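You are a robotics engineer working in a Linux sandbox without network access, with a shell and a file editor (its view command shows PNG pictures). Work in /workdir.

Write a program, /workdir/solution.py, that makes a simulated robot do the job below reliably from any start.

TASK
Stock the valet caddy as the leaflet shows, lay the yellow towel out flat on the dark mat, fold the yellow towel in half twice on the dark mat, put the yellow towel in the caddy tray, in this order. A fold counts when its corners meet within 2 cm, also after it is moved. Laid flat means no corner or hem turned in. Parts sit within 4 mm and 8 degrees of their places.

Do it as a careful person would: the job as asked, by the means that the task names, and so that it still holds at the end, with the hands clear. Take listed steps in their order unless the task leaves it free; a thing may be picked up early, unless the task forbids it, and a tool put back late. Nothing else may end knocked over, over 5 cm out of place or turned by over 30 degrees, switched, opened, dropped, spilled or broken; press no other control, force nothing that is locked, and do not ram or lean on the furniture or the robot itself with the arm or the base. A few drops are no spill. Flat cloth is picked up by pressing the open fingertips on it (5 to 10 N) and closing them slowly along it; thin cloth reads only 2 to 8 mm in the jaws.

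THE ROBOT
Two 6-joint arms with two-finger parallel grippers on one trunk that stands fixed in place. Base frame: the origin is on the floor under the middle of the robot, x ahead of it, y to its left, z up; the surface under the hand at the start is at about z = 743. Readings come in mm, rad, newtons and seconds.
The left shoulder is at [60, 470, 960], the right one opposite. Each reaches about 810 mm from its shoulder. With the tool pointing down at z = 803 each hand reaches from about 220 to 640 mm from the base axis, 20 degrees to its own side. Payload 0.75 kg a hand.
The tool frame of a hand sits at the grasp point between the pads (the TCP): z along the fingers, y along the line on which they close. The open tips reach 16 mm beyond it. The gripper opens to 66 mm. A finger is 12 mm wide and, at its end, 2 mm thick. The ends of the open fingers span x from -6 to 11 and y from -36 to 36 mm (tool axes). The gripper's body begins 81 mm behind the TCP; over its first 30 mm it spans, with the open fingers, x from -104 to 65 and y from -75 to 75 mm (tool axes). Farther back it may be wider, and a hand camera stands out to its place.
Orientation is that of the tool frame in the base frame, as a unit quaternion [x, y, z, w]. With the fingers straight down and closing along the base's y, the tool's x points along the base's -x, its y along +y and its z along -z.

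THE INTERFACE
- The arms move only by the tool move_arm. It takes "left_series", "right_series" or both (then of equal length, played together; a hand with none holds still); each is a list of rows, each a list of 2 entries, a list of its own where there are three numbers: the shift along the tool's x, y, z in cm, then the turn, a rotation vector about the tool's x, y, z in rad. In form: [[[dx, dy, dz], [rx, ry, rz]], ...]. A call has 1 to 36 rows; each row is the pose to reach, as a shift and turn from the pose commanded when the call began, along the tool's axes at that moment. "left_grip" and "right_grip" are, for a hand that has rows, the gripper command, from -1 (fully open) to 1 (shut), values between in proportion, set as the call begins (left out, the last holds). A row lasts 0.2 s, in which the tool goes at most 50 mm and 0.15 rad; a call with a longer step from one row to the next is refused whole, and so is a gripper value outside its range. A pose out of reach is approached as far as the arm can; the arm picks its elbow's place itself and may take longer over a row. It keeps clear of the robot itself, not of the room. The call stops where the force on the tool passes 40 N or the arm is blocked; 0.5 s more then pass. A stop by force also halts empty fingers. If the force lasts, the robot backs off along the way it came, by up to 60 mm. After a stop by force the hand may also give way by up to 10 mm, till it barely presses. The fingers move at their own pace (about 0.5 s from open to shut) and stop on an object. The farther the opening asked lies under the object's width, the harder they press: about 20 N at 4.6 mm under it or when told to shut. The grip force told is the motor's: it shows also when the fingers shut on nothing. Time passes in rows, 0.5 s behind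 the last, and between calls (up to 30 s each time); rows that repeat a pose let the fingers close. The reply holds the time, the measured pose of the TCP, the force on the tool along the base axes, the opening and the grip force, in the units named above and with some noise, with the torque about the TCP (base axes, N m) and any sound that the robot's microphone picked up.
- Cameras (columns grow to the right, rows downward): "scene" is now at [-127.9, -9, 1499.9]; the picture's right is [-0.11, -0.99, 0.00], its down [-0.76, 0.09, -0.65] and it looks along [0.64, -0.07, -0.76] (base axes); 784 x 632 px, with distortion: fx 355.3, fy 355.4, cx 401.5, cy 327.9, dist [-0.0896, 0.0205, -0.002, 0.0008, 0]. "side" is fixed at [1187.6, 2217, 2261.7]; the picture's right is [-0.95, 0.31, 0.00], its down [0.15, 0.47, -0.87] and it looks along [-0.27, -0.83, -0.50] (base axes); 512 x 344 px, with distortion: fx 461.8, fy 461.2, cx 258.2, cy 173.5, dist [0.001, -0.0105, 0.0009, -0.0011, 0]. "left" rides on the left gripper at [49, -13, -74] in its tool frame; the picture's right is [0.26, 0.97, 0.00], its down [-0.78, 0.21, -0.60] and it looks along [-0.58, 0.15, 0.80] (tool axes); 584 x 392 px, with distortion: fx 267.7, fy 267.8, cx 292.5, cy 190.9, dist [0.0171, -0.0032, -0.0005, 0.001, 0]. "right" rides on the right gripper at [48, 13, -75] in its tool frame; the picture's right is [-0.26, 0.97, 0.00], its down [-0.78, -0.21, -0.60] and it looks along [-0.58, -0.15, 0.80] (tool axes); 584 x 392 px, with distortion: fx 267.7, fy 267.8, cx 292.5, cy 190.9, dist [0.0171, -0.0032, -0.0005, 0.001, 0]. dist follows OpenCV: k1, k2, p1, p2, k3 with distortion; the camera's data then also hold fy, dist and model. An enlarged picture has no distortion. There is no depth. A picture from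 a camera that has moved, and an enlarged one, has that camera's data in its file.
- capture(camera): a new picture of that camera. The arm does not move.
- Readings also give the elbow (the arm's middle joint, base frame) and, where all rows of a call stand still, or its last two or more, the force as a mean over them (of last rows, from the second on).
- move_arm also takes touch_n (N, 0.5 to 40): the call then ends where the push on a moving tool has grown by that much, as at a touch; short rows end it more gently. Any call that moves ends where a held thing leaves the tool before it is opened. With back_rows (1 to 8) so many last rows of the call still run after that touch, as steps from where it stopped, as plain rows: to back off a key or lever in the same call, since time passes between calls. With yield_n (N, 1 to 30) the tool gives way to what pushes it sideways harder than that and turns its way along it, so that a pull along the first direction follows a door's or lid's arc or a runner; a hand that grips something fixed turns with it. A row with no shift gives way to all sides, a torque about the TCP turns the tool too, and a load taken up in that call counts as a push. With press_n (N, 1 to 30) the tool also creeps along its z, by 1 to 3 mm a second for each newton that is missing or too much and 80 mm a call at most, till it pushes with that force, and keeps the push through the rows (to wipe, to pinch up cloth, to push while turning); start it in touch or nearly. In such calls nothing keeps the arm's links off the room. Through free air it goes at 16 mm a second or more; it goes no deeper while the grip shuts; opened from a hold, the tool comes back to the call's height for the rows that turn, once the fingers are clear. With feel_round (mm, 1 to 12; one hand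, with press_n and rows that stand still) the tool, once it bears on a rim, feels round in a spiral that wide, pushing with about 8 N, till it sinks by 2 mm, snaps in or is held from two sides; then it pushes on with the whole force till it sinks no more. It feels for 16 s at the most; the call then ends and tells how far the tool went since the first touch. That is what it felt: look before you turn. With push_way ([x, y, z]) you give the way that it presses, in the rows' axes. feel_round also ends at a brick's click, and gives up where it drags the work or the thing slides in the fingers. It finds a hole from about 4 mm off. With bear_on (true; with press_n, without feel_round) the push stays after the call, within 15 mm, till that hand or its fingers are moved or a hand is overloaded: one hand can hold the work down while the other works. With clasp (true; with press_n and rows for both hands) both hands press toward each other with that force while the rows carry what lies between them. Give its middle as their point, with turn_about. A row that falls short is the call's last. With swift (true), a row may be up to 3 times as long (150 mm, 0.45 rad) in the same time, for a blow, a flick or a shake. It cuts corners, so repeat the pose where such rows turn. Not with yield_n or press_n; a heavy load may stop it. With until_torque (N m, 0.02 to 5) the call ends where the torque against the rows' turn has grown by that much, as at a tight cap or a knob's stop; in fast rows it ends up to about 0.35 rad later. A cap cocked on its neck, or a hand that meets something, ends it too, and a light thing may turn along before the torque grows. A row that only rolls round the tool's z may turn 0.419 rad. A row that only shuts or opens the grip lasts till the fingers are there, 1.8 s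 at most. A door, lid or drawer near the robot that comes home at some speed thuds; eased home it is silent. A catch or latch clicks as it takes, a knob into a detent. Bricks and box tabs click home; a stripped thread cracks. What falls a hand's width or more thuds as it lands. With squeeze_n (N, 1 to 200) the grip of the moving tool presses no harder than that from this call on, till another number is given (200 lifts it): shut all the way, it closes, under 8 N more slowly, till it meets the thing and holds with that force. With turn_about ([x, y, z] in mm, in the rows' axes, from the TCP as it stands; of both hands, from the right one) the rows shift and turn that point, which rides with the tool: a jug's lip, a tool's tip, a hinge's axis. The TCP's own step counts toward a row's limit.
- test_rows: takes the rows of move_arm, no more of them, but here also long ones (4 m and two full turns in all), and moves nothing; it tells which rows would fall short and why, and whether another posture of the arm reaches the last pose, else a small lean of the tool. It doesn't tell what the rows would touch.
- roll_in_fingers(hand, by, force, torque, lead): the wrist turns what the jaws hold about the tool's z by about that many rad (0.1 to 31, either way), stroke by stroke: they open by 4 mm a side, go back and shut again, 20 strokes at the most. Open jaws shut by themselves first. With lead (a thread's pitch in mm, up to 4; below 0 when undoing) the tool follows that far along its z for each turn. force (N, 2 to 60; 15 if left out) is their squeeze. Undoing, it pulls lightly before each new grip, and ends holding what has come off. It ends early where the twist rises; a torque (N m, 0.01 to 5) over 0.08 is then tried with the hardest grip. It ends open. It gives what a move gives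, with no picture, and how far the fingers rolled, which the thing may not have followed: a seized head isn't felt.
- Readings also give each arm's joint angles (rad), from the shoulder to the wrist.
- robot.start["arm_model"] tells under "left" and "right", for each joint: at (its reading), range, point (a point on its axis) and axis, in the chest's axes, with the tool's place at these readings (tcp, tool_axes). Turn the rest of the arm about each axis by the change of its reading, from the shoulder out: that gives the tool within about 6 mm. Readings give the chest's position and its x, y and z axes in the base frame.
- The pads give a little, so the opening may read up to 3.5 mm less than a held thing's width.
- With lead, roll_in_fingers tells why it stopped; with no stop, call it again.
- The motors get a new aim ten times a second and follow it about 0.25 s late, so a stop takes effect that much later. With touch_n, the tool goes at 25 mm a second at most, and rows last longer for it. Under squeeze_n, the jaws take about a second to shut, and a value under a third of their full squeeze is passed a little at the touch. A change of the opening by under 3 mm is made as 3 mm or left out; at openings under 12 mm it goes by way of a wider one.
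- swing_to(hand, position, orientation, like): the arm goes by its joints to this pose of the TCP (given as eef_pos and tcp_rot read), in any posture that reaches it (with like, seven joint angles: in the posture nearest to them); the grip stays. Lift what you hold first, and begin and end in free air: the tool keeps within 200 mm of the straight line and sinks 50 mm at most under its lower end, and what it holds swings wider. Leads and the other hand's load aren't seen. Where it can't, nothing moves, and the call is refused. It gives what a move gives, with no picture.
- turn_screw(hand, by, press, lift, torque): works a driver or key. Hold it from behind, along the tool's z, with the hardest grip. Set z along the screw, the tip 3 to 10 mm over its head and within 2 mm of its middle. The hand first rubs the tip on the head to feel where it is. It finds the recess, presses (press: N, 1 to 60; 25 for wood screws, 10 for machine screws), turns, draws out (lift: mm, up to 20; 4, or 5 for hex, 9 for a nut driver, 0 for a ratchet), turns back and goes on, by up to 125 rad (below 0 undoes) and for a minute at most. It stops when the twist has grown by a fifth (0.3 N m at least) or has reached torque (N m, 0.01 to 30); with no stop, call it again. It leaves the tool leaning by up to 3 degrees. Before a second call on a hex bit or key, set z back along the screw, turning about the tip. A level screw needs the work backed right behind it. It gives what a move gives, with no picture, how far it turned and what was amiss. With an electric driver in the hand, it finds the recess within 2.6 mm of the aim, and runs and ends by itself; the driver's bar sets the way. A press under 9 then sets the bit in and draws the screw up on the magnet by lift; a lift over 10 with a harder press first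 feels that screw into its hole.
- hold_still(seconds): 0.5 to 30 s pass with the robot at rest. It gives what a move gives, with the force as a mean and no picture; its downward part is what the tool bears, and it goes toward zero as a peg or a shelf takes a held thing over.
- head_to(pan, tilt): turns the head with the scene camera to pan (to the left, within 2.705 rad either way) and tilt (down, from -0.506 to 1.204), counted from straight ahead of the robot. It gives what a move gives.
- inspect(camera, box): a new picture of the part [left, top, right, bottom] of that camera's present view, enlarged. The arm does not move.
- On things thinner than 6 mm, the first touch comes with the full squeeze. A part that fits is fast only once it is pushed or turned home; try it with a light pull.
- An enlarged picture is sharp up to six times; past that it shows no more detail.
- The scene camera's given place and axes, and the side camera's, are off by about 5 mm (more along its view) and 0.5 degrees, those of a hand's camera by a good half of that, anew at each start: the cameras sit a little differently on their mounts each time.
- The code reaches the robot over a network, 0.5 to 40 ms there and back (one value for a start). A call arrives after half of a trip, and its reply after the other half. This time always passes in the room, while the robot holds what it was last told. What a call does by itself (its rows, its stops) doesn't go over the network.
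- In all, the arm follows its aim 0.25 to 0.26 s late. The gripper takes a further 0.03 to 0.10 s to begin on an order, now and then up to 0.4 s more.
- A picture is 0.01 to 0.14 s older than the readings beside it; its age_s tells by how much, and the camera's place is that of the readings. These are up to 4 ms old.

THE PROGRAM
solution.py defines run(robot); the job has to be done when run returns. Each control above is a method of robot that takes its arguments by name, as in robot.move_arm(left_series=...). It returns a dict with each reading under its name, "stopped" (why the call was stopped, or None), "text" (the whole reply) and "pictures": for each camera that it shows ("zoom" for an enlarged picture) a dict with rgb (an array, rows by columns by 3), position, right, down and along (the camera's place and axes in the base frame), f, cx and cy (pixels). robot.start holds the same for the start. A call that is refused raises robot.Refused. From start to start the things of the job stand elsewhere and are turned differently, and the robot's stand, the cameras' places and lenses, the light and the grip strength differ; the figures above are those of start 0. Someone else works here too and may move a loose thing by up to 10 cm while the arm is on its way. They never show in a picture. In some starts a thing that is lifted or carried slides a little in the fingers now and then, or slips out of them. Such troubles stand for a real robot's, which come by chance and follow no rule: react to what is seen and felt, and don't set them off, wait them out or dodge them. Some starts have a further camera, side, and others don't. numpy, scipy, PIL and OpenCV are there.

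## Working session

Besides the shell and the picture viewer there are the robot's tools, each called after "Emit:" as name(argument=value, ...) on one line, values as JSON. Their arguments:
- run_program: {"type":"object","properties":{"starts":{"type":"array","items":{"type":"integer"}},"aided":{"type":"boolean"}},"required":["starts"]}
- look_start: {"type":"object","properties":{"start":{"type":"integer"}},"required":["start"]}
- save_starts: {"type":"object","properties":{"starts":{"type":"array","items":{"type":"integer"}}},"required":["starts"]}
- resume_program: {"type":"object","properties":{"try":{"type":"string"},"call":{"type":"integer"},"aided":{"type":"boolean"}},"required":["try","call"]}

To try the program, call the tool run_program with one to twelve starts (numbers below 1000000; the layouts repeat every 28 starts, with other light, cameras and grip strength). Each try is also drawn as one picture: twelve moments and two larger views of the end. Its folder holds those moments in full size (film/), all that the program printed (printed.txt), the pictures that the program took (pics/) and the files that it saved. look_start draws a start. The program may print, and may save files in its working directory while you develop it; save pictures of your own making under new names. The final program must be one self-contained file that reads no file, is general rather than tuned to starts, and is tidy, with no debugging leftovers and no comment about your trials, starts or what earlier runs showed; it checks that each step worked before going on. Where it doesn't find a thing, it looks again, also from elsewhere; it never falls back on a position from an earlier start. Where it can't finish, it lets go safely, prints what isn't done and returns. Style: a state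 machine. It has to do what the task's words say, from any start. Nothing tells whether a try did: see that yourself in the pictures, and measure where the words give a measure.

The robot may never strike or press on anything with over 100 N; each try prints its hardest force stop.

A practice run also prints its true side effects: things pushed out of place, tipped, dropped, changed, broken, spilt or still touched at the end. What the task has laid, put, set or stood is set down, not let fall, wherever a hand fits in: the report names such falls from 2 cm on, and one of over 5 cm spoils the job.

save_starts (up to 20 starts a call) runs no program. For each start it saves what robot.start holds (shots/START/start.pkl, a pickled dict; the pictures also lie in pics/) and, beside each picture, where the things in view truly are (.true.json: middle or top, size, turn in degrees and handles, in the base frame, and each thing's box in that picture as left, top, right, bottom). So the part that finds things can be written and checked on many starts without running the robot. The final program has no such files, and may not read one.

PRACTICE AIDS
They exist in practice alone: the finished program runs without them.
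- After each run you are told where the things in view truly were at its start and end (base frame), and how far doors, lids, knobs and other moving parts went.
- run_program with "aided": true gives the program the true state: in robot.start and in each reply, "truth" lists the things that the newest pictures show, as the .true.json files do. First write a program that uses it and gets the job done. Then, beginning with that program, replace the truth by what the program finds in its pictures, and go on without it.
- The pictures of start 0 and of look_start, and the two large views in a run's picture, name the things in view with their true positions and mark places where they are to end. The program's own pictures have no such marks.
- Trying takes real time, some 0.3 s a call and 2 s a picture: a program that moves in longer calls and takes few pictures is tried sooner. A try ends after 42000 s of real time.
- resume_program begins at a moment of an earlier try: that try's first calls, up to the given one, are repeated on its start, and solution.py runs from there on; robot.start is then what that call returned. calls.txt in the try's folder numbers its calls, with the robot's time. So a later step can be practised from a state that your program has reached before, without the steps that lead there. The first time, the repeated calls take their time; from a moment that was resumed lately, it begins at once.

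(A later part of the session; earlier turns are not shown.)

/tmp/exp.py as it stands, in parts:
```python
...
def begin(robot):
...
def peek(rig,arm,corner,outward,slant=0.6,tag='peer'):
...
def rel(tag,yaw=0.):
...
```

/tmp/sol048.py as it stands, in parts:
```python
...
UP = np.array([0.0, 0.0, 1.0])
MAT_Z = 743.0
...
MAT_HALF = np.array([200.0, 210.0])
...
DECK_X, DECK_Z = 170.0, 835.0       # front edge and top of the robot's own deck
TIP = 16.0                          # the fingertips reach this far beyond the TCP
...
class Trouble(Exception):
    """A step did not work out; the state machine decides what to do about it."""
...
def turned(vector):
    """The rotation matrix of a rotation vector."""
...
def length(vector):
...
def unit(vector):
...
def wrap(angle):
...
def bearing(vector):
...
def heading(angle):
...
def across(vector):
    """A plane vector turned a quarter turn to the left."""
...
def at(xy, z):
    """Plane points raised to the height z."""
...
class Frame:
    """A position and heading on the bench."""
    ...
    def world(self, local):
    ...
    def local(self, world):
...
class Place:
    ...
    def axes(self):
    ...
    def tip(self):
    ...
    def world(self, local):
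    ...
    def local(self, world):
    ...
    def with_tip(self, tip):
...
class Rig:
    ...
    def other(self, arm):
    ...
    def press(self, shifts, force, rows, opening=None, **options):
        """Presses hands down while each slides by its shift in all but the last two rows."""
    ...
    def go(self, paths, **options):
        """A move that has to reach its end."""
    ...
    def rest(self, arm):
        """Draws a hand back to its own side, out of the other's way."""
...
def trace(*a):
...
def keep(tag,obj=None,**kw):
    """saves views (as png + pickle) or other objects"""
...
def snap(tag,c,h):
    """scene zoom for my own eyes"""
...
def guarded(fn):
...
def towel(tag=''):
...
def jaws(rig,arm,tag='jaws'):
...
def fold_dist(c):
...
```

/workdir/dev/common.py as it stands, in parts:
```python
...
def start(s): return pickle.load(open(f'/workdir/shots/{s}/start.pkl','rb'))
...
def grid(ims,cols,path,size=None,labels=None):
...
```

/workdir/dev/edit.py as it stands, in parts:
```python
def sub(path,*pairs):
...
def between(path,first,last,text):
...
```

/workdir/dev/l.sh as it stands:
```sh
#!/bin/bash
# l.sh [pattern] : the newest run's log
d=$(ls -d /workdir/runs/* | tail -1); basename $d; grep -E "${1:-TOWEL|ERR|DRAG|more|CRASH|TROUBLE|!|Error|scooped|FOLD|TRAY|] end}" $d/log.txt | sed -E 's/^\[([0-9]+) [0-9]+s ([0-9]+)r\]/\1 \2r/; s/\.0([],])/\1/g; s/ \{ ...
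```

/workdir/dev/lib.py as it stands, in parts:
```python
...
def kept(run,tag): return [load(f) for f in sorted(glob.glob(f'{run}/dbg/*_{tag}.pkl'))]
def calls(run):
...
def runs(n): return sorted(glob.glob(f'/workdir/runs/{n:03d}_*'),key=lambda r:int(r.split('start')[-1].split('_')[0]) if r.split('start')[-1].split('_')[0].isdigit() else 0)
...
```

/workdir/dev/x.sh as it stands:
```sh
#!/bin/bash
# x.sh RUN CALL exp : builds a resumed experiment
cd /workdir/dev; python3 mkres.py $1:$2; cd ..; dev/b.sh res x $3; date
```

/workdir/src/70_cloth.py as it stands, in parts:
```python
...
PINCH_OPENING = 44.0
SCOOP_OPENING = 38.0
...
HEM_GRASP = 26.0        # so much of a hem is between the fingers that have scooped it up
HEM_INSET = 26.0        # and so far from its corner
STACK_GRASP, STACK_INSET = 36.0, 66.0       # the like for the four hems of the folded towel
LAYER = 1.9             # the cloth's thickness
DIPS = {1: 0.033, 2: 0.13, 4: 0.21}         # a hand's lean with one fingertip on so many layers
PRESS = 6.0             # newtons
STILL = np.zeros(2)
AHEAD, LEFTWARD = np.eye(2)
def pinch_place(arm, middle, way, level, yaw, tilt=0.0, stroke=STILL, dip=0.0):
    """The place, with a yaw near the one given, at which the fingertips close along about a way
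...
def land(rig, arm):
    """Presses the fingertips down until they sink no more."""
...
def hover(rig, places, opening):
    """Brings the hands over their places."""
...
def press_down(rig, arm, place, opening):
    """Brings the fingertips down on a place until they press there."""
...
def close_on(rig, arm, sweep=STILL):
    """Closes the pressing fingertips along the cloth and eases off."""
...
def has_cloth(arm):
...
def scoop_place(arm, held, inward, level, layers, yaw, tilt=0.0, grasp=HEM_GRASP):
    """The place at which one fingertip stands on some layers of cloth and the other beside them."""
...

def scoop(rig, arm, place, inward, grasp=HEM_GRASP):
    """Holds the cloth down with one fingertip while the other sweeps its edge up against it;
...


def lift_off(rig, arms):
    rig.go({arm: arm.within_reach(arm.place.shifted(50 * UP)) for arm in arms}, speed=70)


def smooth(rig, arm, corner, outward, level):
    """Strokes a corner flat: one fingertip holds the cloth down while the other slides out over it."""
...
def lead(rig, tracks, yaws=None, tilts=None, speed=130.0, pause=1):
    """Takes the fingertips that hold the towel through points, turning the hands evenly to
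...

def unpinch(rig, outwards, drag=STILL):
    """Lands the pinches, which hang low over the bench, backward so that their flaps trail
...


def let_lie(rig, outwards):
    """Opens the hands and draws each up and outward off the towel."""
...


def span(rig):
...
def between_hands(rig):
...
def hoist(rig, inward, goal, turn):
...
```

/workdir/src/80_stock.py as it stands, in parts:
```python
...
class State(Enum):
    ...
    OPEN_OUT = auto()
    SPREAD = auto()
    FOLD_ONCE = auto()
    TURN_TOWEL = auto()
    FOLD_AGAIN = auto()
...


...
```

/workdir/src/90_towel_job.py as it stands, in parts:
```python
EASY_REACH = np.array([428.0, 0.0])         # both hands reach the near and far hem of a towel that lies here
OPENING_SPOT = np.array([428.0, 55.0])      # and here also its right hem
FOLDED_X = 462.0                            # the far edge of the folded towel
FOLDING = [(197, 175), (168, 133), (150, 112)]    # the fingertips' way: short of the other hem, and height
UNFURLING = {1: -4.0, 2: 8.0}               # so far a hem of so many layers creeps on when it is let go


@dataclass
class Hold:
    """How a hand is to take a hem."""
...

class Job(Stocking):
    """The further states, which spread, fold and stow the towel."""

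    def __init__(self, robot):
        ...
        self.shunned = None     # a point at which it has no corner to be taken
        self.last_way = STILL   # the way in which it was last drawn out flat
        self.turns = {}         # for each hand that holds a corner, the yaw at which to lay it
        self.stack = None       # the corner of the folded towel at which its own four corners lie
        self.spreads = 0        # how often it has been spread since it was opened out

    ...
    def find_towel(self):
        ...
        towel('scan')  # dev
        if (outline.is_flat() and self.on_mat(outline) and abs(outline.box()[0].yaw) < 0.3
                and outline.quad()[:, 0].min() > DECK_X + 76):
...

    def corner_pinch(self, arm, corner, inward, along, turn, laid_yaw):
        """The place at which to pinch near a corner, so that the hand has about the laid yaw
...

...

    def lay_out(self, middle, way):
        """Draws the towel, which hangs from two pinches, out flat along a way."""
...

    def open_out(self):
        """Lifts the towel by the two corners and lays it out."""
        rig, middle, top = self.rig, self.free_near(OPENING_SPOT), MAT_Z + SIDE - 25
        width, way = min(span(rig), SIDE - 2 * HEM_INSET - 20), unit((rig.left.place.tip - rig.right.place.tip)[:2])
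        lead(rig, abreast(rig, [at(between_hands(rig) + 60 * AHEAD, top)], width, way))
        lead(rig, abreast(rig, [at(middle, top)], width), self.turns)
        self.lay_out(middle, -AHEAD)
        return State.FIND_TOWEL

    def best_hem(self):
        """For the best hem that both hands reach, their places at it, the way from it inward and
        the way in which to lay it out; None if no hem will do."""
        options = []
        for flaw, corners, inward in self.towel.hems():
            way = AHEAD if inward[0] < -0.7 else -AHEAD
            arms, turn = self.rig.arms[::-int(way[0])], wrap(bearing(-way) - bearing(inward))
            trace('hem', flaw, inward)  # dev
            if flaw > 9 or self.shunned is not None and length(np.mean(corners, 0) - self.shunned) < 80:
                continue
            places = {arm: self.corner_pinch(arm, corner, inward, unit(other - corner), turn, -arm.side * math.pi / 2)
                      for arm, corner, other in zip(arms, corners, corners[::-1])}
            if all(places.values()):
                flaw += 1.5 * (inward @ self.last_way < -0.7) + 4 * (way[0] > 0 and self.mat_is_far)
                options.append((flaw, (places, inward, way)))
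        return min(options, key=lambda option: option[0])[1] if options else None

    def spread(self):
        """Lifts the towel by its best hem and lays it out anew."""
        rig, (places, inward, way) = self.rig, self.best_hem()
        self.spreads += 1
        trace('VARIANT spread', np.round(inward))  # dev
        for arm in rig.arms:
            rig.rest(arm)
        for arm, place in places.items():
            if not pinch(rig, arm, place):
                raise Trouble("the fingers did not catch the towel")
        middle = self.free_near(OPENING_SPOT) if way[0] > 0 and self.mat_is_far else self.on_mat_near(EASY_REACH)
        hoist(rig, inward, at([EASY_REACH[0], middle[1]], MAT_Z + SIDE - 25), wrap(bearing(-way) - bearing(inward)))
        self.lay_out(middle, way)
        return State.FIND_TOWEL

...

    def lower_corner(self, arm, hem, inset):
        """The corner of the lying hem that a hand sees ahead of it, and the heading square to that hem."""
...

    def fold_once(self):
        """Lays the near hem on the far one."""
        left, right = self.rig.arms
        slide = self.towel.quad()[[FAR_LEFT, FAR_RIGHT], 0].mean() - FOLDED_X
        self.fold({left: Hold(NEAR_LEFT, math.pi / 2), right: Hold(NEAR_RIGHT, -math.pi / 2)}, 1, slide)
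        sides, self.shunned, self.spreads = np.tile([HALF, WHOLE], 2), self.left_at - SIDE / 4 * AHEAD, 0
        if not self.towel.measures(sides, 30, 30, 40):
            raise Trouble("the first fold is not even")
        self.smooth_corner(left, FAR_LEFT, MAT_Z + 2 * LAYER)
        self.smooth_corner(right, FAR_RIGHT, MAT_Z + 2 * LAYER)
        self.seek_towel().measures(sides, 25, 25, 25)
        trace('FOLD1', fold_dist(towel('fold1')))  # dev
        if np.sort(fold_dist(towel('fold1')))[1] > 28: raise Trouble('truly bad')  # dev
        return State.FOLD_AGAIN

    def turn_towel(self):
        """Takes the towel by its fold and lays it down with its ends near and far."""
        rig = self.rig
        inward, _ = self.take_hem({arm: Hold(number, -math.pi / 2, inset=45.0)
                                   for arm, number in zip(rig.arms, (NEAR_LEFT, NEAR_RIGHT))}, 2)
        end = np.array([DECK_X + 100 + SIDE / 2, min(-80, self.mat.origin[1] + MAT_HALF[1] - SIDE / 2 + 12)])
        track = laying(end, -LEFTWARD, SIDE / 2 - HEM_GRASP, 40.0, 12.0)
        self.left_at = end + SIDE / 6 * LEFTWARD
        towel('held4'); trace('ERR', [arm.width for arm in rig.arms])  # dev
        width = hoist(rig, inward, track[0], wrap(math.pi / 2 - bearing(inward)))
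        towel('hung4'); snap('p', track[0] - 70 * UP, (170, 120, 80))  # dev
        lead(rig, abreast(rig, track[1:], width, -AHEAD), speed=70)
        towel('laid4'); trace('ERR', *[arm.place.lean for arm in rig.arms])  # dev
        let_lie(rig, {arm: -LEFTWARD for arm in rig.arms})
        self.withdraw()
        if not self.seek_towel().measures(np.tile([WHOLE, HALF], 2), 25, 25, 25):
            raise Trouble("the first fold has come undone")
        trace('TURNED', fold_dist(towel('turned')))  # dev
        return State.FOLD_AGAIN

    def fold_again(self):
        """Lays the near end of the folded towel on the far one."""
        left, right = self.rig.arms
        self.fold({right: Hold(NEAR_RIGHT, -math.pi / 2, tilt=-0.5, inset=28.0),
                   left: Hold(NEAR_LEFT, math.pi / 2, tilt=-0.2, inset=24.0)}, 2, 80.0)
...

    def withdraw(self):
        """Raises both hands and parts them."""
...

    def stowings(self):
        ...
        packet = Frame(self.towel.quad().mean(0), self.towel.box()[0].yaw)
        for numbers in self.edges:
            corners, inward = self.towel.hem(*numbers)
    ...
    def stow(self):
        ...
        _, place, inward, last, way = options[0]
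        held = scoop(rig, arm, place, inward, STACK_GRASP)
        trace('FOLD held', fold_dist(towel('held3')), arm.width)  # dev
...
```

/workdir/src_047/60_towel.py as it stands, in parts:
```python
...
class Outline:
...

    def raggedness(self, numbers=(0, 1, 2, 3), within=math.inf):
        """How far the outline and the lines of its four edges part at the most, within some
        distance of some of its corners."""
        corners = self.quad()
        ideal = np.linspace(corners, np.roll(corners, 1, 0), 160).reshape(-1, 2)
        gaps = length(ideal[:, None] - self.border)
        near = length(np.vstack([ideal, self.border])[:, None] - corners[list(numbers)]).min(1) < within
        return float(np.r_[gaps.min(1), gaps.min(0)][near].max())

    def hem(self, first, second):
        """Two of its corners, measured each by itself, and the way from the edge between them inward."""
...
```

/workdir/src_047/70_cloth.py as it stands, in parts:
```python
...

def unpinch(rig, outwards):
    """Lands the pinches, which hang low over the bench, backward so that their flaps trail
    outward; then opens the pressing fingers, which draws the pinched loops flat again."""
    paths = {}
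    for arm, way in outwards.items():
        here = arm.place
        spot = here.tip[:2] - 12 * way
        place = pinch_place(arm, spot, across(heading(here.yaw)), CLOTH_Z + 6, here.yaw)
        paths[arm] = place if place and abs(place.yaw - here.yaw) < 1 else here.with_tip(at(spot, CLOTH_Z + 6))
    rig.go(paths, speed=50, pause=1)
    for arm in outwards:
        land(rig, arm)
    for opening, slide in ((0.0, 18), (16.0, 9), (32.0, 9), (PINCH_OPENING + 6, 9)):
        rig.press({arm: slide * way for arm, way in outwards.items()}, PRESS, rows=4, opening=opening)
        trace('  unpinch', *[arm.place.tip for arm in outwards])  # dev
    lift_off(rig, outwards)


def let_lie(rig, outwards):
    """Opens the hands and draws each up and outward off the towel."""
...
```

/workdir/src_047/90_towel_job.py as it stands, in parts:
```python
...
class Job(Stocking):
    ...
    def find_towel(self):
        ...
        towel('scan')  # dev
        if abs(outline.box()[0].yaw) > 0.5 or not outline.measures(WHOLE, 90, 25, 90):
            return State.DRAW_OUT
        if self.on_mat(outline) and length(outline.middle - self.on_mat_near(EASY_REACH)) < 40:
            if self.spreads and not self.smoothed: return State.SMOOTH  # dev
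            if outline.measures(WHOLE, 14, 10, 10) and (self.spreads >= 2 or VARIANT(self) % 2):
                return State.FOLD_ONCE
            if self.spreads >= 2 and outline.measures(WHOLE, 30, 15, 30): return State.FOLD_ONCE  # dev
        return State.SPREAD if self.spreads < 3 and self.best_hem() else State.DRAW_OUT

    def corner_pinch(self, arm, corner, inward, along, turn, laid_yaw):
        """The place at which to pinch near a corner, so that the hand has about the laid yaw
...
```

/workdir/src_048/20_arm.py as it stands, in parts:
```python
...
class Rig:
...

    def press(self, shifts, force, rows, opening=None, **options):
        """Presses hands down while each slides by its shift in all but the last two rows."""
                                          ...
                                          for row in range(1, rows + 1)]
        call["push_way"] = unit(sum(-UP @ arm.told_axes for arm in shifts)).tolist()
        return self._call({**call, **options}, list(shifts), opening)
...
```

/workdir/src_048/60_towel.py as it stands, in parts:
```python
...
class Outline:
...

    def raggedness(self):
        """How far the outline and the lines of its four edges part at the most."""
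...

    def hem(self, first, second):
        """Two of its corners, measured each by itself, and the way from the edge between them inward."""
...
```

```bash
cd /workdir; cp -r src src_081; cat > /tmp/e.py <<'EOF'
import sys; sys.path.insert(0,'/workdir/dev')
from edit import *
C='/workdir/src/70_cloth.py'; J='/workdir/src/90_towel_job.py'; T='/workdir/src/60_towel.py'; S='/workdir/src/80_stock.py'
between(C,'def unpinch(','def let_lie(','''def unpinch(rig, outwards):
    """Lands the pinches, which hang low over the bench, backward so that their flaps trail
    outward; then opens the pressing fingers, which draws the pinched loops flat again."""
    paths = {}
    for arm, way in outwards.items():
        here = arm.place
        spot = here.tip[:2] - 12 * way
        place = pinch_place(arm, spot, across(heading(here.yaw)), CLOTH_Z + 6, here.yaw)
        paths[arm] = place if place and abs(place.yaw - here.yaw) < 1 else here.with_tip(at(spot, CLOTH_Z + 6))
    rig.go(paths, speed=50, pause=1)
    for arm in outwards:
        land(rig, arm)
    for opening, slide in ((0.0, 18), (16.0, 9), (32.0, 9), (PINCH_OPENING + 6, 9)):
        rig.press({arm: slide * way for arm, way in outwards.items()}, PRESS, rows=4, opening=opening)
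        trace('  unpinch', *[arm.place.tip for arm in outwards])  # dev
    lift_off(rig, outwards)


''')
between(T,'    def raggedness(','    def hem(','''    def raggedness(self, numbers=(0, 1, 2, 3), within=math.inf):
        """How far the outline and the lines of its four edges part at the most, within some
        distance of some of its corners."""
        corners = self.quad()
        ideal = np.linspace(corners, np.roll(corners, 1, 0), 160).reshape(-1, 2)
        gaps = length(ideal[:, None] - self.border)
        near = length(np.vstack([ideal, self.border])[:, None] - corners[list(numbers)]).min(1) < within
        return float(np.r_[gaps.min(1), gaps.min(0)][near].max())

''')
sub(S,('    SPREAD = auto()\n','    SPREAD = auto()\n    SMOOTH_OUT = auto()\n'))
between(J,'OPENING_SPOT =','FOLDED_X','')
between(J,'@dataclass\nclass Hold','class Job','')
sub(J,("        self.last_way = STILL   # the way in which it was last drawn out flat\n",""),
 ("        self.stack = None       # the corner of the folded towel at which its own four corners lie\n",""))
between(J,'        if (outline.is_flat() and','    def corner_pinch','''        if abs(outline.box()[0].yaw) > 0.5 or not outline.measures(WHOLE, 90, 25, 90):
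            return State.DRAW_OUT
        if (outline.is_flat() and self.on_mat(outline) and abs(outline.box()[0].yaw) < 0.3
                and outline.quad()[:, 0].min() > DECK_X + 76):
            return State.FOLD_ONCE
        flaw = outline.raggedness((NEAR_LEFT, NEAR_RIGHT), SIDE / 2) + abs(outline.sides()[1] - WHOLE) / 2
        trace('hem', flaw)  # dev
        return State.SPREAD if flaw < 30 and self.spreads < 3 else State.DRAW_OUT

''')
between(J,'    def lay_out(','    def lower_corner(','''    def open_out(self):
        """Lifts the towel by the two corners and lays it out toward the robot."""
        rig, middle = self.rig, self.free_near(EASY_REACH)
        track = laying(middle - (SIDE / 2 - 54) * AHEAD, -AHEAD, SIDE - 60, 60.0, 22.0)
        top, width = track[0, 2], min(span(rig), SIDE - 2 * HEM_INSET - 20)
        way = unit((rig.left.place.tip - rig.right.place.tip)[:2])
        self.left_at = middle
        lead(rig, abreast(rig, [at(between_hands(rig) + 60 * AHEAD, top)], width, way))
        lead(rig, abreast(rig, [at(middle, top)], width), self.turns)
        width = stretch(rig, SIDE - HEM_INSET)
        lead(rig, abreast(rig, track[:1], width), pause=4)
        lead(rig, abreast(rig, track[1:], width), speed=110)
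        towel('laid2'); trace('span', span(rig), width)  # dev
        unpinch(rig, {arm: -AHEAD + 0.2 * arm.side * LEFTWARD for arm in rig.arms})
        return State.FIND_TOWEL

    def take_hem(self, yaws, layers, inset, tilt=0.0):
        """Scoops the near edge up, an inset from its ends. Returns the way from it into the towel,
        and how far each hand holds it from its corner, along that way and to the left of it."""
        rig, places, offsets = self.rig, {}, {}
        corners, inward = self.towel.hem(NEAR_LEFT, NEAR_RIGHT)
        for arm, yaw, corner in zip(rig.arms, yaws, corners):
            held = corner + (FRINGE + HEM_GRASP) * inward - arm.side * inset * across(inward)
            places[arm] = scoop_place(arm, held, inward, self.level_at(held), layers, yaw, tilt)
            rig.rest(arm)
        hover(rig, places, SCOOP_OPENING)
        for (arm, place), corner in zip(places.items(), corners):
            offsets[arm] = Frame(corner, bearing(inward)).local(scoop(rig, arm, place, inward))
            if not has_cloth(arm):
                raise Trouble("the fingers did not catch the towel's edge")
        return inward, offsets

    def spread(self):
        """Lifts the towel by its near hem and lays it out anew on the mat."""
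        rig, middle = self.rig, self.on_mat_near(EASY_REACH)
        self.spreads += 1
        inward, _ = self.take_hem(FACING_IN, 1, HEM_INSET)
        track = laying(middle - (SIDE / 2 - HEM_GRASP) * AHEAD, -AHEAD, SIDE - HEM_GRASP, 50.0, 10.0)
        track[:, 0] = track[:, 0].clip(max=640)
        self.left_at = middle
        hoist(rig, inward, at([EASY_REACH[0], middle[1]], track[0, 2]), -bearing(inward))
        width = stretch(rig, SIDE - HEM_INSET)
        lead(rig, abreast(rig, track[:1], width), pause=4)
        lead(rig, abreast(rig, track[1:], width), speed=110)
        towel('laid3')  # dev
        let_lie(rig, {arm: -AHEAD for arm in rig.arms})
        return State.SMOOTH_OUT

    def smooth_out(self):
        """Strokes the two corners flat by which the towel has been laid."""
        if self.seek_towel().measures(WHOLE, 40, 20, 45):
            towel('unsmoothed')  # dev
            self.smooth_corners([NEAR_LEFT, NEAR_RIGHT], 1)
        return State.FIND_TOWEL

    def smooth_corners(self, numbers, layers):
        """Strokes some corners of the towel's outline flat, each with the nearer hand."""
        rig, corners = self.rig, self.towel.quad()
        for number in numbers:
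            outward = unit(sum(unit(corners[number] - corners[number - step]) for step in (1, 3)))
            arm = min(rig.arms, key=lambda arm: length(corners[number] - 50 * outward - arm.shoulder[:2]))
            rig.rest(rig.other(arm))
            smooth(rig, arm, corners[number], outward, MAT_Z + layers * LAYER)

    def fold(self, layers, inset, tilt, slide):
        """Lifts the near edge and draws it back till the far one has slid so far; then lays it on that one."""
        rig = self.rig
        way, offsets = self.take_hem(FACING_OUT, layers, inset, tilt)
        tilts, width = dict.fromkeys(rig.arms, -tilt), 0.99 * span(rig)
        far_edge = Frame(between_hands(rig) + (SIDE - HEM_GRASP - slide) * way, bearing(way))
        track = [at(far_edge.world([-back, 0]), MAT_Z + height)
                 for back, height in [(SIDE - HEM_GRASP - slide - 10, 70)] + FOLDING]
        line = unit((rig.left.place.tip - rig.right.place.tip)[:2])
        self.left_at, self.shunned, self.spreads = far_edge.world([-SIDE / 4, 0]), far_edge.world([-SIDE / 2, 0]), 0
        towel('held'); trace('ERR held', *offsets.values(), slide, [arm.width for arm in rig.arms], [arm.place.lean for arm in rig.arms])  # dev
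        lead(rig, abreast(rig, track[:2], width, line), tilts=tilts, speed=90, pause=2)
        towel('pulled'); snap('p', at(self.left_at, 790.), (120, 190, 50))  # dev
        lead(rig, abreast(rig, track[2:], width, line), tilts=tilts, speed=90, pause=3)
        corners = {arm: self.lower_corner(arm, far_edge, offsets[arm][1]) for arm in rig.arms}
        yaw = np.mean([corner.yaw for corner in corners.values()])
        left, right = [Frame(corner.origin, yaw).world(offsets[arm] * [-1, 1] - [UNFURLING[layers], 0])
                       for arm, corner in corners.items()]
        way, end = heading(yaw), at((left + right) / 2, MAT_Z + 7 + 2 * layers * LAYER + 8 * math.sin(tilt))
        tracks = abreast(rig, [end + at(-90 * way, 65.0), end + at(-48 * way, 28.0), end + 4 * UP], width, unit(left - right))
        lead(rig, tracks, {arm: arm.place.yaw + yaw - far_edge.yaw for arm in rig.arms}, tilts, speed=70, pause=2)
        for _ in range(2):
            rig.go({arm: arm.place.with_tip(track[-1] - 4 * UP) for arm, track in tracks.items()}, speed=30, pause=2)
        towel('placed'); trace('ERR tips', *[arm.place.tip - t[-1] + 4 * UP for arm, t in tracks.items()], *[arm.place.lean for arm in tracks], [arm.width for arm in tracks]); [jaws(rig, arm) for arm in tracks]  # dev
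        let_lie(rig, dict.fromkeys(rig.arms, way))
        self.withdraw()
        self.seek_towel()
        trace('FOLD rough', fold_dist(towel('rough')))  # dev

''')
between(J,'    def fold_once(','    def withdraw(','''    def fold_once(self):
        """Lays the near hem on the far one."""
        self.fold(1, 20.0, 0.0, self.towel.quad()[[FAR_LEFT, FAR_RIGHT], 0].mean() - FOLDED_X)
        sides = np.tile([HALF, WHOLE], 2)
        if not self.towel.measures(sides, 30, 30, 40):
            raise Trouble("the first fold is not even")
        self.smooth_corners([FAR_LEFT, FAR_RIGHT], 2)
        self.seek_towel().measures(sides, 25, 25, 25)
        trace('FOLD1', fold_dist(towel('fold1')))  # dev
        return State.TURN_TOWEL

    def turn_towel(self):
        """Takes the towel by its fold and lays it down with its ends near and far."""
        rig = self.rig
        inward, _ = self.take_hem([-math.pi / 2] * 2, 2, 45.0)
        end = np.array([DECK_X + 100 + SIDE / 2, min(-80, self.mat.origin[1] + MAT_HALF[1] - SIDE / 2 + 12)])
        track = laying(end, -LEFTWARD, SIDE / 2 - HEM_GRASP, 40.0, 12.0)
        self.left_at, self.shunned = end + SIDE / 6 * LEFTWARD, end
        towel('held4'); trace('ERR', [arm.width for arm in rig.arms])  # dev
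        width = hoist(rig, inward, track[0], wrap(math.pi / 2 - bearing(inward)))
        towel('hung4'); snap('p', track[0] - 70 * UP, (170, 120, 80))  # dev
        lead(rig, abreast(rig, track[1:], width, -AHEAD), speed=70)
        towel('laid4'); trace('ERR', *[arm.place.lean for arm in rig.arms])  # dev
        let_lie(rig, dict.fromkeys(rig.arms, -LEFTWARD))
        self.withdraw()
        if not self.seek_towel().measures(np.tile([WHOLE, HALF], 2), 25, 25, 25):
            raise Trouble("the first fold has come undone")
        trace('FOLD turned', fold_dist(towel('turned')))  # dev
        return State.FOLD_AGAIN

    def fold_again(self):
        """Lays the near end of the folded towel on the far one."""
        self.fold(2, 26.0, 0.3, 80.0)
        if not self.towel.measures(HALF, 35, 35, 40):
            raise Trouble("the second fold is not even")
        trace('FOLD2', fold_dist(towel('fold2')))  # dev
        return State.STOW

''')
sub(J,("for numbers in self.edges:","for numbers in [(NEAR_RIGHT, FAR_RIGHT)]:"),
 ("UNFURLING = {","FACING_OUT = np.array([0.5, -0.5]) * math.pi      # the yaws of the left and the right hand\nFACING_IN = -FACING_OUT\nUNFURLING = {"))
EOF
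python3 /tmp/e.py; cat > exp/x7.py <<'EOF'
def main(robot):
    job,rig,L,R=begin(robot)
    job.seek_towel(); rel('begin'); q=job.towel.quad()
    for n in (FAR_LEFT,NEAR_LEFT): peek(rig,L,q[n],unit(np.sign(q[n]-q.mean(0))),0.5)
    job.smooth_corners([FAR_LEFT,NEAR_LEFT],2); trace('FOLD',fold_dist(towel('smoothed')))
    for n in (FAR_LEFT,NEAR_LEFT): peek(rig,L,q[n],unit(np.sign(q[n]-q.mean(0))),0.5)
    job.seek_towel(); towel('again'); job.fold_again(); rig.rest(R)
    q=job.towel.quad(); c=q[FAR_LEFT]; out=unit(c-q.mean(0)); peek(rig,L,c,out,0.3)
    job.smooth_corners([FAR_LEFT],4); trace('FOLD',fold_dist(towel('smoothed'))); rig.rest(R); peek(rig,L,c,out,0.3); job.seek_towel(); keep('p',job.towel.views[-1])
run=guarded(main)
EOF
dev/x.sh 081_start25 785 x7; cat dev/vk.py
```

```text
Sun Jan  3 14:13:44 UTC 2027
"""vk.py [tags] [cols] : the newest run's kept pictures"""
from lib import *
import glob
r=sorted(glob.glob('/workdir/runs/*'))[-1]; r=runs(int(os.path.basename(r)[:3]))[0]
tags=(sys.argv[1] if len(sys.argv)>1 else 'jaws,p,peer').split(',')
ks=sorted([k for t in tags for k in kept(r,t)],key=lambda k:k['n'])
grid([k['obj'].rgb for k in ks],int(sys.argv[2]) if len(sys.argv)>2 else min(4,len(ks)),'/workdir/view/a.png',size=(330,222))
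```

Emit:
resume_program(try="081_start25", call=785, aided=true)

```text
start 25: the program ran to its end; ended at 1361 s after 76 calls; force stops 0; side effects: valet towel is still touched; picture: runs/082_start25/film.png
truly, at the start (base frame, mm): valet caddy middle [513.0, -365.0, 760.0], turned -12.0 degrees; glass cleaner bottle middle [269.0, 479.0, 800.0], turned -76.0 degrees; wax bottle middle [342.0, 296.0, 800.0], turned -97.0 degrees; wheel cleaner bottle middle [330.0, 376.0, 800.0], turned -14.0 degrees; touch-up paint stick middle [415.0, 500.0, 782.0], turned -47.0 degrees; lacquer stick middle [256.0, 340.0, 782.0], turned -54.0 degrees; door seal stick middle [331.0, 453.0, 782.0], turned 34.0 degrees; lock oil stick middle [273.0, 421.0, 782.0], turned -161.0 degrees; yellow towel middle [552.0, 447.0, 755.0], its own corners [[557.0, 467.0, 741.0], [617.0, 397.0, 741.0], [540.0, 395.0, 753.0], [470.0, 579.0, 741.0]], 29% lying open; dark mat top [435.0, 40.0, 743.0], turned -90.0 degrees; caddy tray top [501.0, -423.0, 744.0], turned -12.0 degrees
truly, at the end (base frame, mm): valet caddy middle [513.0, -365.0, 760.0], turned -12.0 degrees; glass cleaner bottle middle [471.0, -227.0, 808.0], turned -130.0 degrees; wax bottle middle [539.0, -241.0, 808.0], turned 67.0 degrees; wheel cleaner bottle middle [606.0, -255.0, 808.0], turned -84.0 degrees; touch-up paint stick middle [452.0, -284.0, 790.0], turned -146.0 degrees; lacquer stick middle [502.0, -293.0, 790.0], turned 38.0 degrees; door seal stick middle [552.0, -303.0, 790.0], turned -10.0 degrees; lock oil stick middle [602.0, -313.0, 790.0], turned 176.0 degrees; yellow towel middle [409.0, -37.0, 765.0], its own corners [[292.0, -95.0, 745.0], [538.0, 48.0, 754.0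], [541.0, 38.0, 753.0], [360.0, 39.0, 855.0]], 36% lying open; dark mat top [435.0, 40.0, 743.0], turned -90.0 degrees; caddy tray top [501.0, -423.0, 744.0], turned -12.0 degrees; valet leaflet middle [797.0, -66.0, 873.0], turned -84.0 degrees
CRASH ^^^^^^^^^^^^^^^^^^^^^^^^^^^^^
  File "solution.py", line 2178, in lower_corner
    raise Trouble("the towel's other hem is not to be seen")
<run_path>.Trouble: the towel's other hem is not to be seen
```

```bash
cd /workdir; dev/l.sh 'TOWEL|ERR|REL|CRASH|FOLD|TRAY|VARI|Trouble|!|scooped'; cd dev; python3 vk.py p,peer,jaws 4
```

```text
082_start25
793 7r REL begin [[-160,11,0],[155,1,13],[162,-11,10],[-156,-0,14]] 323.00 0.51
824 113r TOWEL smoothed [[273,56,744],[589,48,754],[593,33,753],[282,40,757]] open 0.51 top 761.00
824 113r FOLD [316,321,22,16,307,311]
834 130r TOWEL again [[273,56,744],[589,48,754],[593,33,753],[282,40,757]] open 0.51 top 761.00
845 170r   scooped [300.2,36.2] [2.6,-5.6] 1.90
854 213r   scooped [300,-75] [1.64,-0.61] 1.90
855 214r TOWEL held [[277,49,744],[589,48,754],[593,33,753],[301,40,763]] open 0.50 top 765.00
855 214r ERR held [29.3,-25.7] [29.4,24.9] 80.00 [1.90,1.90] [[0.14,-0.31],[0.13,0.31]]
857 225r TOWEL pulled [[293,-103,765],[538,48,754],[540,37,752],[318,43,921]] open 0.35 top 924.00
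861 236r CRASH Traceback (most recent call last):
    raise Trouble("the towel's other hem is not to be seen")
<run_path>.Trouble: the towel's other hem is not to be seen
```

View /workdir/view/a.png

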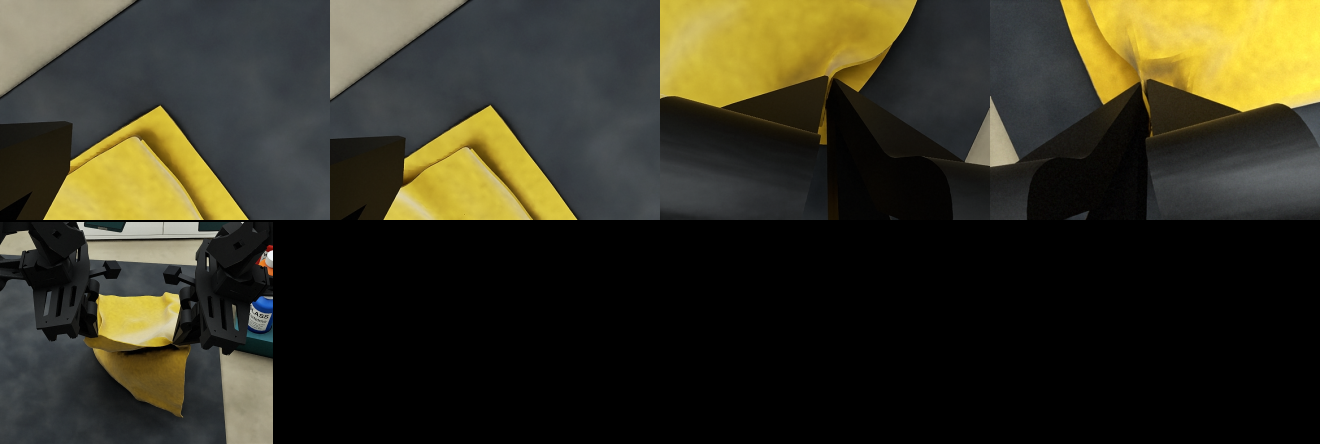

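```bash
cd /workdir/dev; cat lib.py | head -60; grep -E 'TOWEL|ERR|scooped|pressed|pinched' ../runs/081_start25/log.txt | cut -c1-170; ls ../runs/081_start25/dbg ../runs/082_start25/dbg
```

```text
"""offline access to the program's code and to kept data"""
import glob,pickle,sys,os,json
import numpy as np, cv2
sys.path.insert(0,'/workdir/dev')
from common import truth,start,loadpic,grid
np.set_printoptions(linewidth=200,suppress=True,precision=2)
def trace(*a): pass
def keep(*a,**k): pass
for _f in sorted(glob.glob('/workdir/src/*.py')): exec(compile(open(_f).read(),_f,'exec'),globals())
def unpack(o):
    if isinstance(o,tuple) and len(o)==2 and isinstance(o[0],str):
        if o[0]=='View':
            v=View.__new__(View); v.__dict__.update(o[1]); v.rgb=cv2.imdecode(v.rgb,1); v.free=cv2.imdecode(v.free,0)>0; return v
        if o[0] in('Frame','Place'): return globals()[o[0]](**o[1])
    if isinstance(o,list): return [unpack(x) for x in o]
    if isinstance(o,dict): return {k:unpack(x) for k,x in o.items()}
    return o
def load(f): return unpack(pickle.load(open(f,'rb')))
def kept(run,tag): return [load(f) for f in sorted(glob.glob(f'{run}/dbg/*_{tag}.pkl'))]
def calls(run):
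    out=[]; f=open(run+'/calls.pkl','rb')
    while True:
        try: out.append(pickle.load(f))
        except Exception: return out
def runs(n): return sorted(glob.glob(f'/workdir/runs/{n:03d}_*'),key=lambda r:int(r.split('start')[-1].split('_')[0]) if r.split('start')[-1].split('_')[0].isdigit() else 0)
class FakeRobot:
    def __init__(s,st): s.start=st
[749 1200s 26r] TOWEL begin [[462.0,202.0,746.0],[456.0,-106.0,751.0],[458.0,-106.0,753.0],[459.0,203.0,757.0]] open 0.49 top 759.00 {}
[756 1216s 47r]   pressed [311.6,168.6,746.4] [-4.6,5.9,10.1]
[757 1218s 53r]   pressed [311.6,168.6,746.4] [-4.7,6.4,9.4]
[758 1221s 63r]   pinched [331.3,164.7,745.3] 7.10
[760 1222s 68r]   scooped [330.5,168.6] [2.91,-3.88] 2.20
[765 1229s 90r]   pressed [312.9,-63.8,746.9] [-1.7,-2.9,11.4]
[766 1231s 101r]   pinched [329.3,-60.7,746.3] 2.20
[768 1232s 107r]   scooped [331.7,-63.7] [-0.47,-1.45] 2.00
[769 1232s 108r] TOWEL held4 [[462.0,202.0,746.0],[455.0,-106.0,752.0],[453.0,-113.0,753.0],[458.0,204.0,758.0]] open 0.44 top 770.00 {}
[769 1232s 108r] ERR [2.20,2.00]
[772 1241s 148r] TOWEL hung4 [[270.0,91.0,764.0],[580.0,77.0,772.0],[588.0,77.0,787.0],[273.0,119.0,783.0]] open 0.11 top 925.00 {}
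[776 1246s 177r] TOWEL laid4 [[273.0,55.0,744.0],[588.0,45.0,757.0],[596.0,33.0,754.0],[278.0,44.0,758.0]] open 0.46 top 785.00 {}
[776 1246s 177r] ERR [0.09,-0.18] [0.25,0.21]
[785 1260s 203r] TOWEL turned [[273.0,55.0,744.0],[588.0,45.0,757.0],[595.0,33.0,754.0],[277.0,44.0,758.0]] open 0.51 top 762.00 {}
../runs/081_start25/dbg:
001_scan.pkl
002_jaws.pkl
003_jaws.pkl
004_p.pkl
005_scan.pkl
006_p.pkl

../runs/082_start25/dbg:
001_scan.pkl
002_peer.pkl
003_peer.pkl
004_scan.pkl
005_jaws.pkl
006_jaws.pkl
007_p.pkl
008_lower.pkl
```

```bash
cd /workdir/dev; python3 - <<'EOF'
from lib import *
r=runs(81)[0]
ks=kept(r,'jaws')+kept(r,'p')
grid([k['obj'].rgb for k in ks],2,'/workdir/view/a.png',size=(584,392))
EOF
```

```text
(no output)
```

View /workdir/view/a.png

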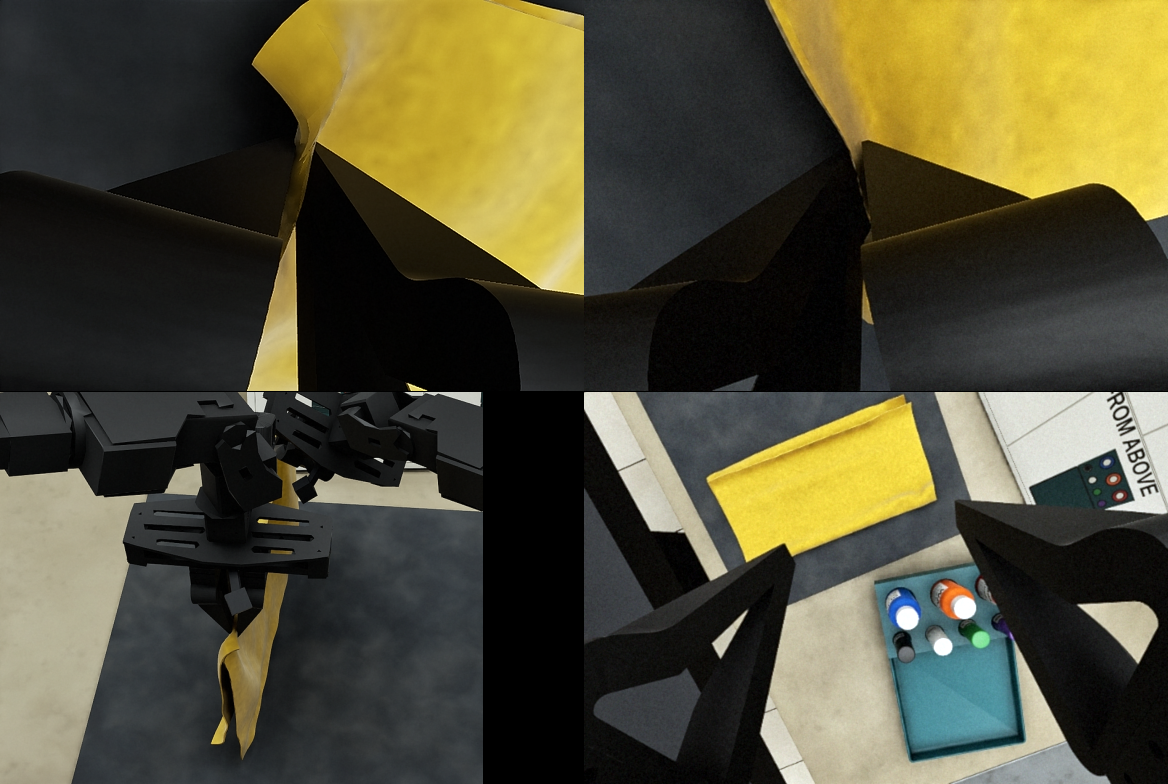

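```bash
cd /workdir; cat > /tmp/e.py <<'EOF'
import sys; sys.path.insert(0,'/workdir/dev')
from edit import *
A='/workdir/src/20_arm.py'; C='/workdir/src/70_cloth.py'; J='/workdir/src/90_towel_job.py'
between(A,'    def press(self','        call["push_way"]','''    def press(self, shifts, force, rows, opening=None, lean=(0.0, 0.0), **options):
        """Presses hands down while each slides by its shift, and leans further about its
        fingertips, in all but the last two rows."""
        call, shares = {"press_n": force}, np.minimum(np.arange(1, rows + 1) / (rows - 2), 1.0)
        for arm, shift in shifts.items():
            turn = np.array([lean[1], -lean[0], 0.0]) @ arm.told_axes
            step = at(shift, 0.0) @ arm.told_axes + TIP * (UP - turned(turn) @ UP)
            call[arm.name + "_series"] = [[(share * step / 10).tolist(), (share * turn).tolist()] for share in shares]
''')
between(C,'def scoop(rig','def lift_off(','''def scoop(rig, arm, place, inward, layers, grasp=HEM_GRASP):
    """Holds the cloth down with one fingertip while the other sweeps its edge up against it;
    returns the point that was held down. On several layers the hand leans over as it closes,
    so that the sweeping fingertip stays on the mat."""
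    press_down(rig, arm, place, grasp + SCOOP_OPENING - HEM_GRASP)
    way = unit(arm.place.axes[:2, 1] * (arm.place.axes[:2, 1] @ inward))
    held, dip = arm.place.tip[:2] + arm.width / 2 * way, DIPS[layers]
    for opening, next_dip in STAGES[layers]:
        rig.press({arm: held - opening / 2 * way - arm.place.tip[:2]}, PRESS, rows=4, opening=opening,
                  lean=(next_dip - dip) * way, squeeze_n=16)
        dip = next_dip
        trace('  ERR stage', arm.place.tip - at(held, MAT_Z), arm.width, arm.place.lean); jaws(rig, arm)  # dev
    close_on(rig, arm, 1.2 * (held - arm.place.tip[:2]))
    trace('  scooped', held, arm.place.tip[:2] - held, arm.width)  # dev
    return held


''')
sub(C,("PRESS = 6.0 ","STAGES = {1: [], 2: [(25, 0.22), (15, 0.38)], 4: [(35, 0.29), (25, 0.42), (16, 0.54)]}\nPRESS = 6.0 "))
sub(J,("    def take_hem(self, yaws, layers, inset, tilt=0.0):","    def take_hem(self, yaws, layers, inset, tilts=(0.0, 0.0)):"),
("for arm, yaw, corner in zip(rig.arms, yaws, corners):","for arm, yaw, tilt, corner in zip(rig.arms, yaws, tilts, corners):"),
("local(scoop(rig, arm, place, inward))","local(scoop(rig, arm, place, inward, layers))"),
("layers, inset, tilt)\n        tilts, width = dict.fromkeys(rig.arms, -tilt), 0.99","layers, inset, (0.0, tilt))\n        tilts, width = {rig.right: -tilt}, 0.99"),
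(" + 2 * layers * LAYER + 8 * math.sin(tilt))"," + 2 * layers * LAYER)"),
("self.fold(2, 26.0, 0.3, 80.0)","self.fold(2, 21.0, 0.4, 80.0)"),
("scoop(rig, arm, place, inward, STACK_GRASP)","scoop(rig, arm, place, inward, 4, STACK_GRASP)"))
EOF
python3 /tmp/e.py; cat > exp/x7.py <<'EOF'
def main(robot):
    job,rig,L,R=begin(robot)
    job.seek_towel(); towel('begin'); job.turn_towel(); v=job.towel.views[-1]
    job.fold_again(); rig.rest(R)
    q=job.towel.quad(); c=q[FAR_LEFT]; out=unit(c-q.mean(0)); peek(rig,L,c,out,0.3)
    job.smooth_corners([FAR_LEFT],4); trace('FOLD',fold_dist(towel('smoothed'))); rig.rest(R); peek(rig,L,c,out,0.3); job.seek_towel(); keep('p',job.towel.views[-1])
run=guarded(main)
EOF
dev/x.sh 057_start25 735 x7
```

```text
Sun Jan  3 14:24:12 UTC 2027
```

Emit:
resume_program(try="057_start25", call=735, aided=true)

```text
start 25: the program ran to its end; ended at 1232 s after 39 calls; force stops 0; side effects: valet towel is still touched; picture: runs/083_start25/film.png
truly, at the start (base frame, mm): valet caddy middle [513.0, -365.0, 760.0], turned -12.0 degrees; glass cleaner bottle middle [269.0, 479.0, 800.0], turned -76.0 degrees; wax bottle middle [342.0, 296.0, 800.0], turned -97.0 degrees; wheel cleaner bottle middle [330.0, 376.0, 800.0], turned -14.0 degrees; touch-up paint stick middle [415.0, 500.0, 782.0], turned -47.0 degrees; lacquer stick middle [256.0, 340.0, 782.0], turned -54.0 degrees; door seal stick middle [331.0, 453.0, 782.0], turned 34.0 degrees; lock oil stick middle [273.0, 421.0, 782.0], turned -161.0 degrees; yellow towel middle [552.0, 447.0, 755.0], its own corners [[557.0, 467.0, 741.0], [617.0, 397.0, 741.0], [540.0, 395.0, 753.0], [470.0, 579.0, 741.0]], 29% lying open; dark mat top [435.0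, 40.0, 743.0], turned -90.0 degrees; caddy tray top [501.0, -423.0, 744.0], turned -12.0 degrees
truly, at the end (base frame, mm): valet caddy middle [513.0, -365.0, 760.0], turned -12.0 degrees; glass cleaner bottle middle [471.0, -227.0, 808.0], turned -130.0 degrees; wax bottle middle [539.0, -241.0, 808.0], turned 67.0 degrees; wheel cleaner bottle middle [606.0, -255.0, 808.0], turned -84.0 degrees; touch-up paint stick middle [452.0, -284.0, 790.0], turned -146.0 degrees; lacquer stick middle [502.0, -293.0, 790.0], turned 38.0 degrees; door seal stick middle [552.0, -303.0, 790.0], turned -10.0 degrees; lock oil stick middle [602.0, -313.0, 790.0], turned 176.0 degrees; yellow towel middle [386.0, 48.0, 747.0], its own corners [[462.0, 202.0, 746.0], [456.0, -106.0, 752.0], [454.0, -111.0, 755.0], [458.0, 204.0, 757.0]], 46% lying open; dark mat top [435.0, 40.0, 743.0], turned -90.0 degrees; caddy tray top [501.0, -423.0, 744.0], turned -12.0 degrees
CRASH pped = self.move(paths, **options)
  File "solution.py", line 428, in move
    raise Trouble(f"a way is out of the {arm.name} hand's reach")
<run_path>.Trouble: a way is out of the right hand's reach
```

```bash
cd /workdir; dev/l.sh 'TOWEL|ERR|REL|CRASH|FOLD|TRAY|VARI|Trouble|!|scooped'; cd dev; python3 vk.py p,peer,jaws 4
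```

```text
083_start25
749 23r TOWEL begin [[462,202,746],[456,-106,751],[458,-106,753],[459,203,757]] open 0.49 top 759.00
758 52r   ERR stage [-8.8,-1.2,4.1] 25.80 [0.23,0.01]
760 57r    ! move_arm stopped in row 4 (left hand): the held thing left the tool; the commanded pose is now the measured one
760 57r   ERR stage [-5.1,5.1,4.7] 14.50 [0.39,0.03]
764 69r   scooped [328.9,167.9] [1.99,-1.35] 2.20
770 97r   ERR stage [-22.1,0.3,4.3] 26.70 [0.21,0]
772 102r    ! move_arm right hand out of reach, approached as far as the arm can: row 2 (row 2: joint 6 at its end (1 is at the shoulder); short by 2.0 mm and 0.035 rad)
772 102r   ERR stage [1.3,-5.7,7.1] 13.10 [0.35,-0.01]
774 107r    ! move_arm right hand out of reach, approached as far as the arm can: row 2 (row 2: joint 6 at its end (1 is at the shoulder); short by 1.0 mm and 0.0 rad)
774 107r CRASH _ = self.take_hem([-math.pi / 2] * 2, 2, 45.0)
    raise Trouble(f"a way is out of the {arm.name} hand's reach")
<run_path>.Trouble: a way is out of the right hand's reach
```

```bash
cd /workdir/dev; python3 - <<'EOF'
from lib import *
r=runs(83)[0]
cs=calls(r)
print(cs[0][3].get('arm_model',{}).get('right',{}).get('range'))
for n,name,kw,rep in cs[-9:]:
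    if 'right_joint angles' in rep: print(n,name,rep['right_joint angles'],rep['right_eef_pos'],rep['right_contact_force'],rep['right_width'])
st=start(25); print(st['arm_model']['right']['range'], st['arm_model']['right']['axis'], st['arm_model']['right']['point'])
EOF
```

```text
[[-3.05433, 3.05433], [-1.81514, 1.22173], [0.0, 0.0], [0.03491, 3.10669], [-3.05433, 3.05433], [-1.8326, 2.19911], [-3.05433, 3.05433]]
31 move_arm [1.086, 0.639, 0.0, 1.609, -0.229, 0.829, 2.744] [311.8, -64.8, 780.9] [1.7, 1.8, 2.7] 37.7
32 move_arm [1.089, 0.658, 0.0, 1.614, -0.236, 0.806, 2.754] [309.9, -64.7, 771.2] [1.1, 1.6, 3.9] 37.7
33 move_arm [1.089, 0.677, 0.0, 1.614, -0.243, 0.782, 2.759] [310.6, -64.0, 762.1] [1.7, 2.0, 2.3] 37.7
34 move_arm [1.089, 0.677, 0.0, 1.616, -0.244, 0.778, 2.759] [310.8, -63.9, 761.9] [-1.4, -1.0, 10.3] 38.1
35 move_arm [1.127, 0.67, 0.0, 1.642, -0.358, 0.757, 2.878] [306.7, -62.2, 762.6] [-6.0, 4.3, 11.1] 26.7
37 move_arm [1.134, 0.67, 0.0, 1.669, -0.572, 0.723, 3.058] [327.6, -65.7, 766.1] [-0.5, 3.2, 1.2] 13.1
39 move_arm [1.134, 0.679, 0.0, 1.665, -0.569, 0.723, 3.06] [326.9, -66.3, 762.5] [-4.2, -10.0, 5.5] 8.3
[[-3.05433, 3.05433], [-1.81514, 1.22173], [0.0, 0.0], [0.03491, 3.10669], [-3.05433, 3.05433], [-1.8326, 2.19911], [-3.05433, 3.05433]] [[0.0, 0.0, 1.0], [-0.8791, 0.4766, 0.0], [0.0, 0.0, 0.0], [-0.8791, 0.4766, 0.0], [0.4645, 0.8567, 0.2245], [-0.8791, 0.4766, 0.0004], [-0.0077, -0.0134, -0.9999]] [[60.0, -470.0, -48.1], [60.0, -470.0, 0.0], [60.0, -470.0, 0.0], [146.9, -309.8, 245.6], [239.8, -138.5, 290.5], [286.2, -52.8, 313.0], [285.4, -54.2, 208.3]]
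```

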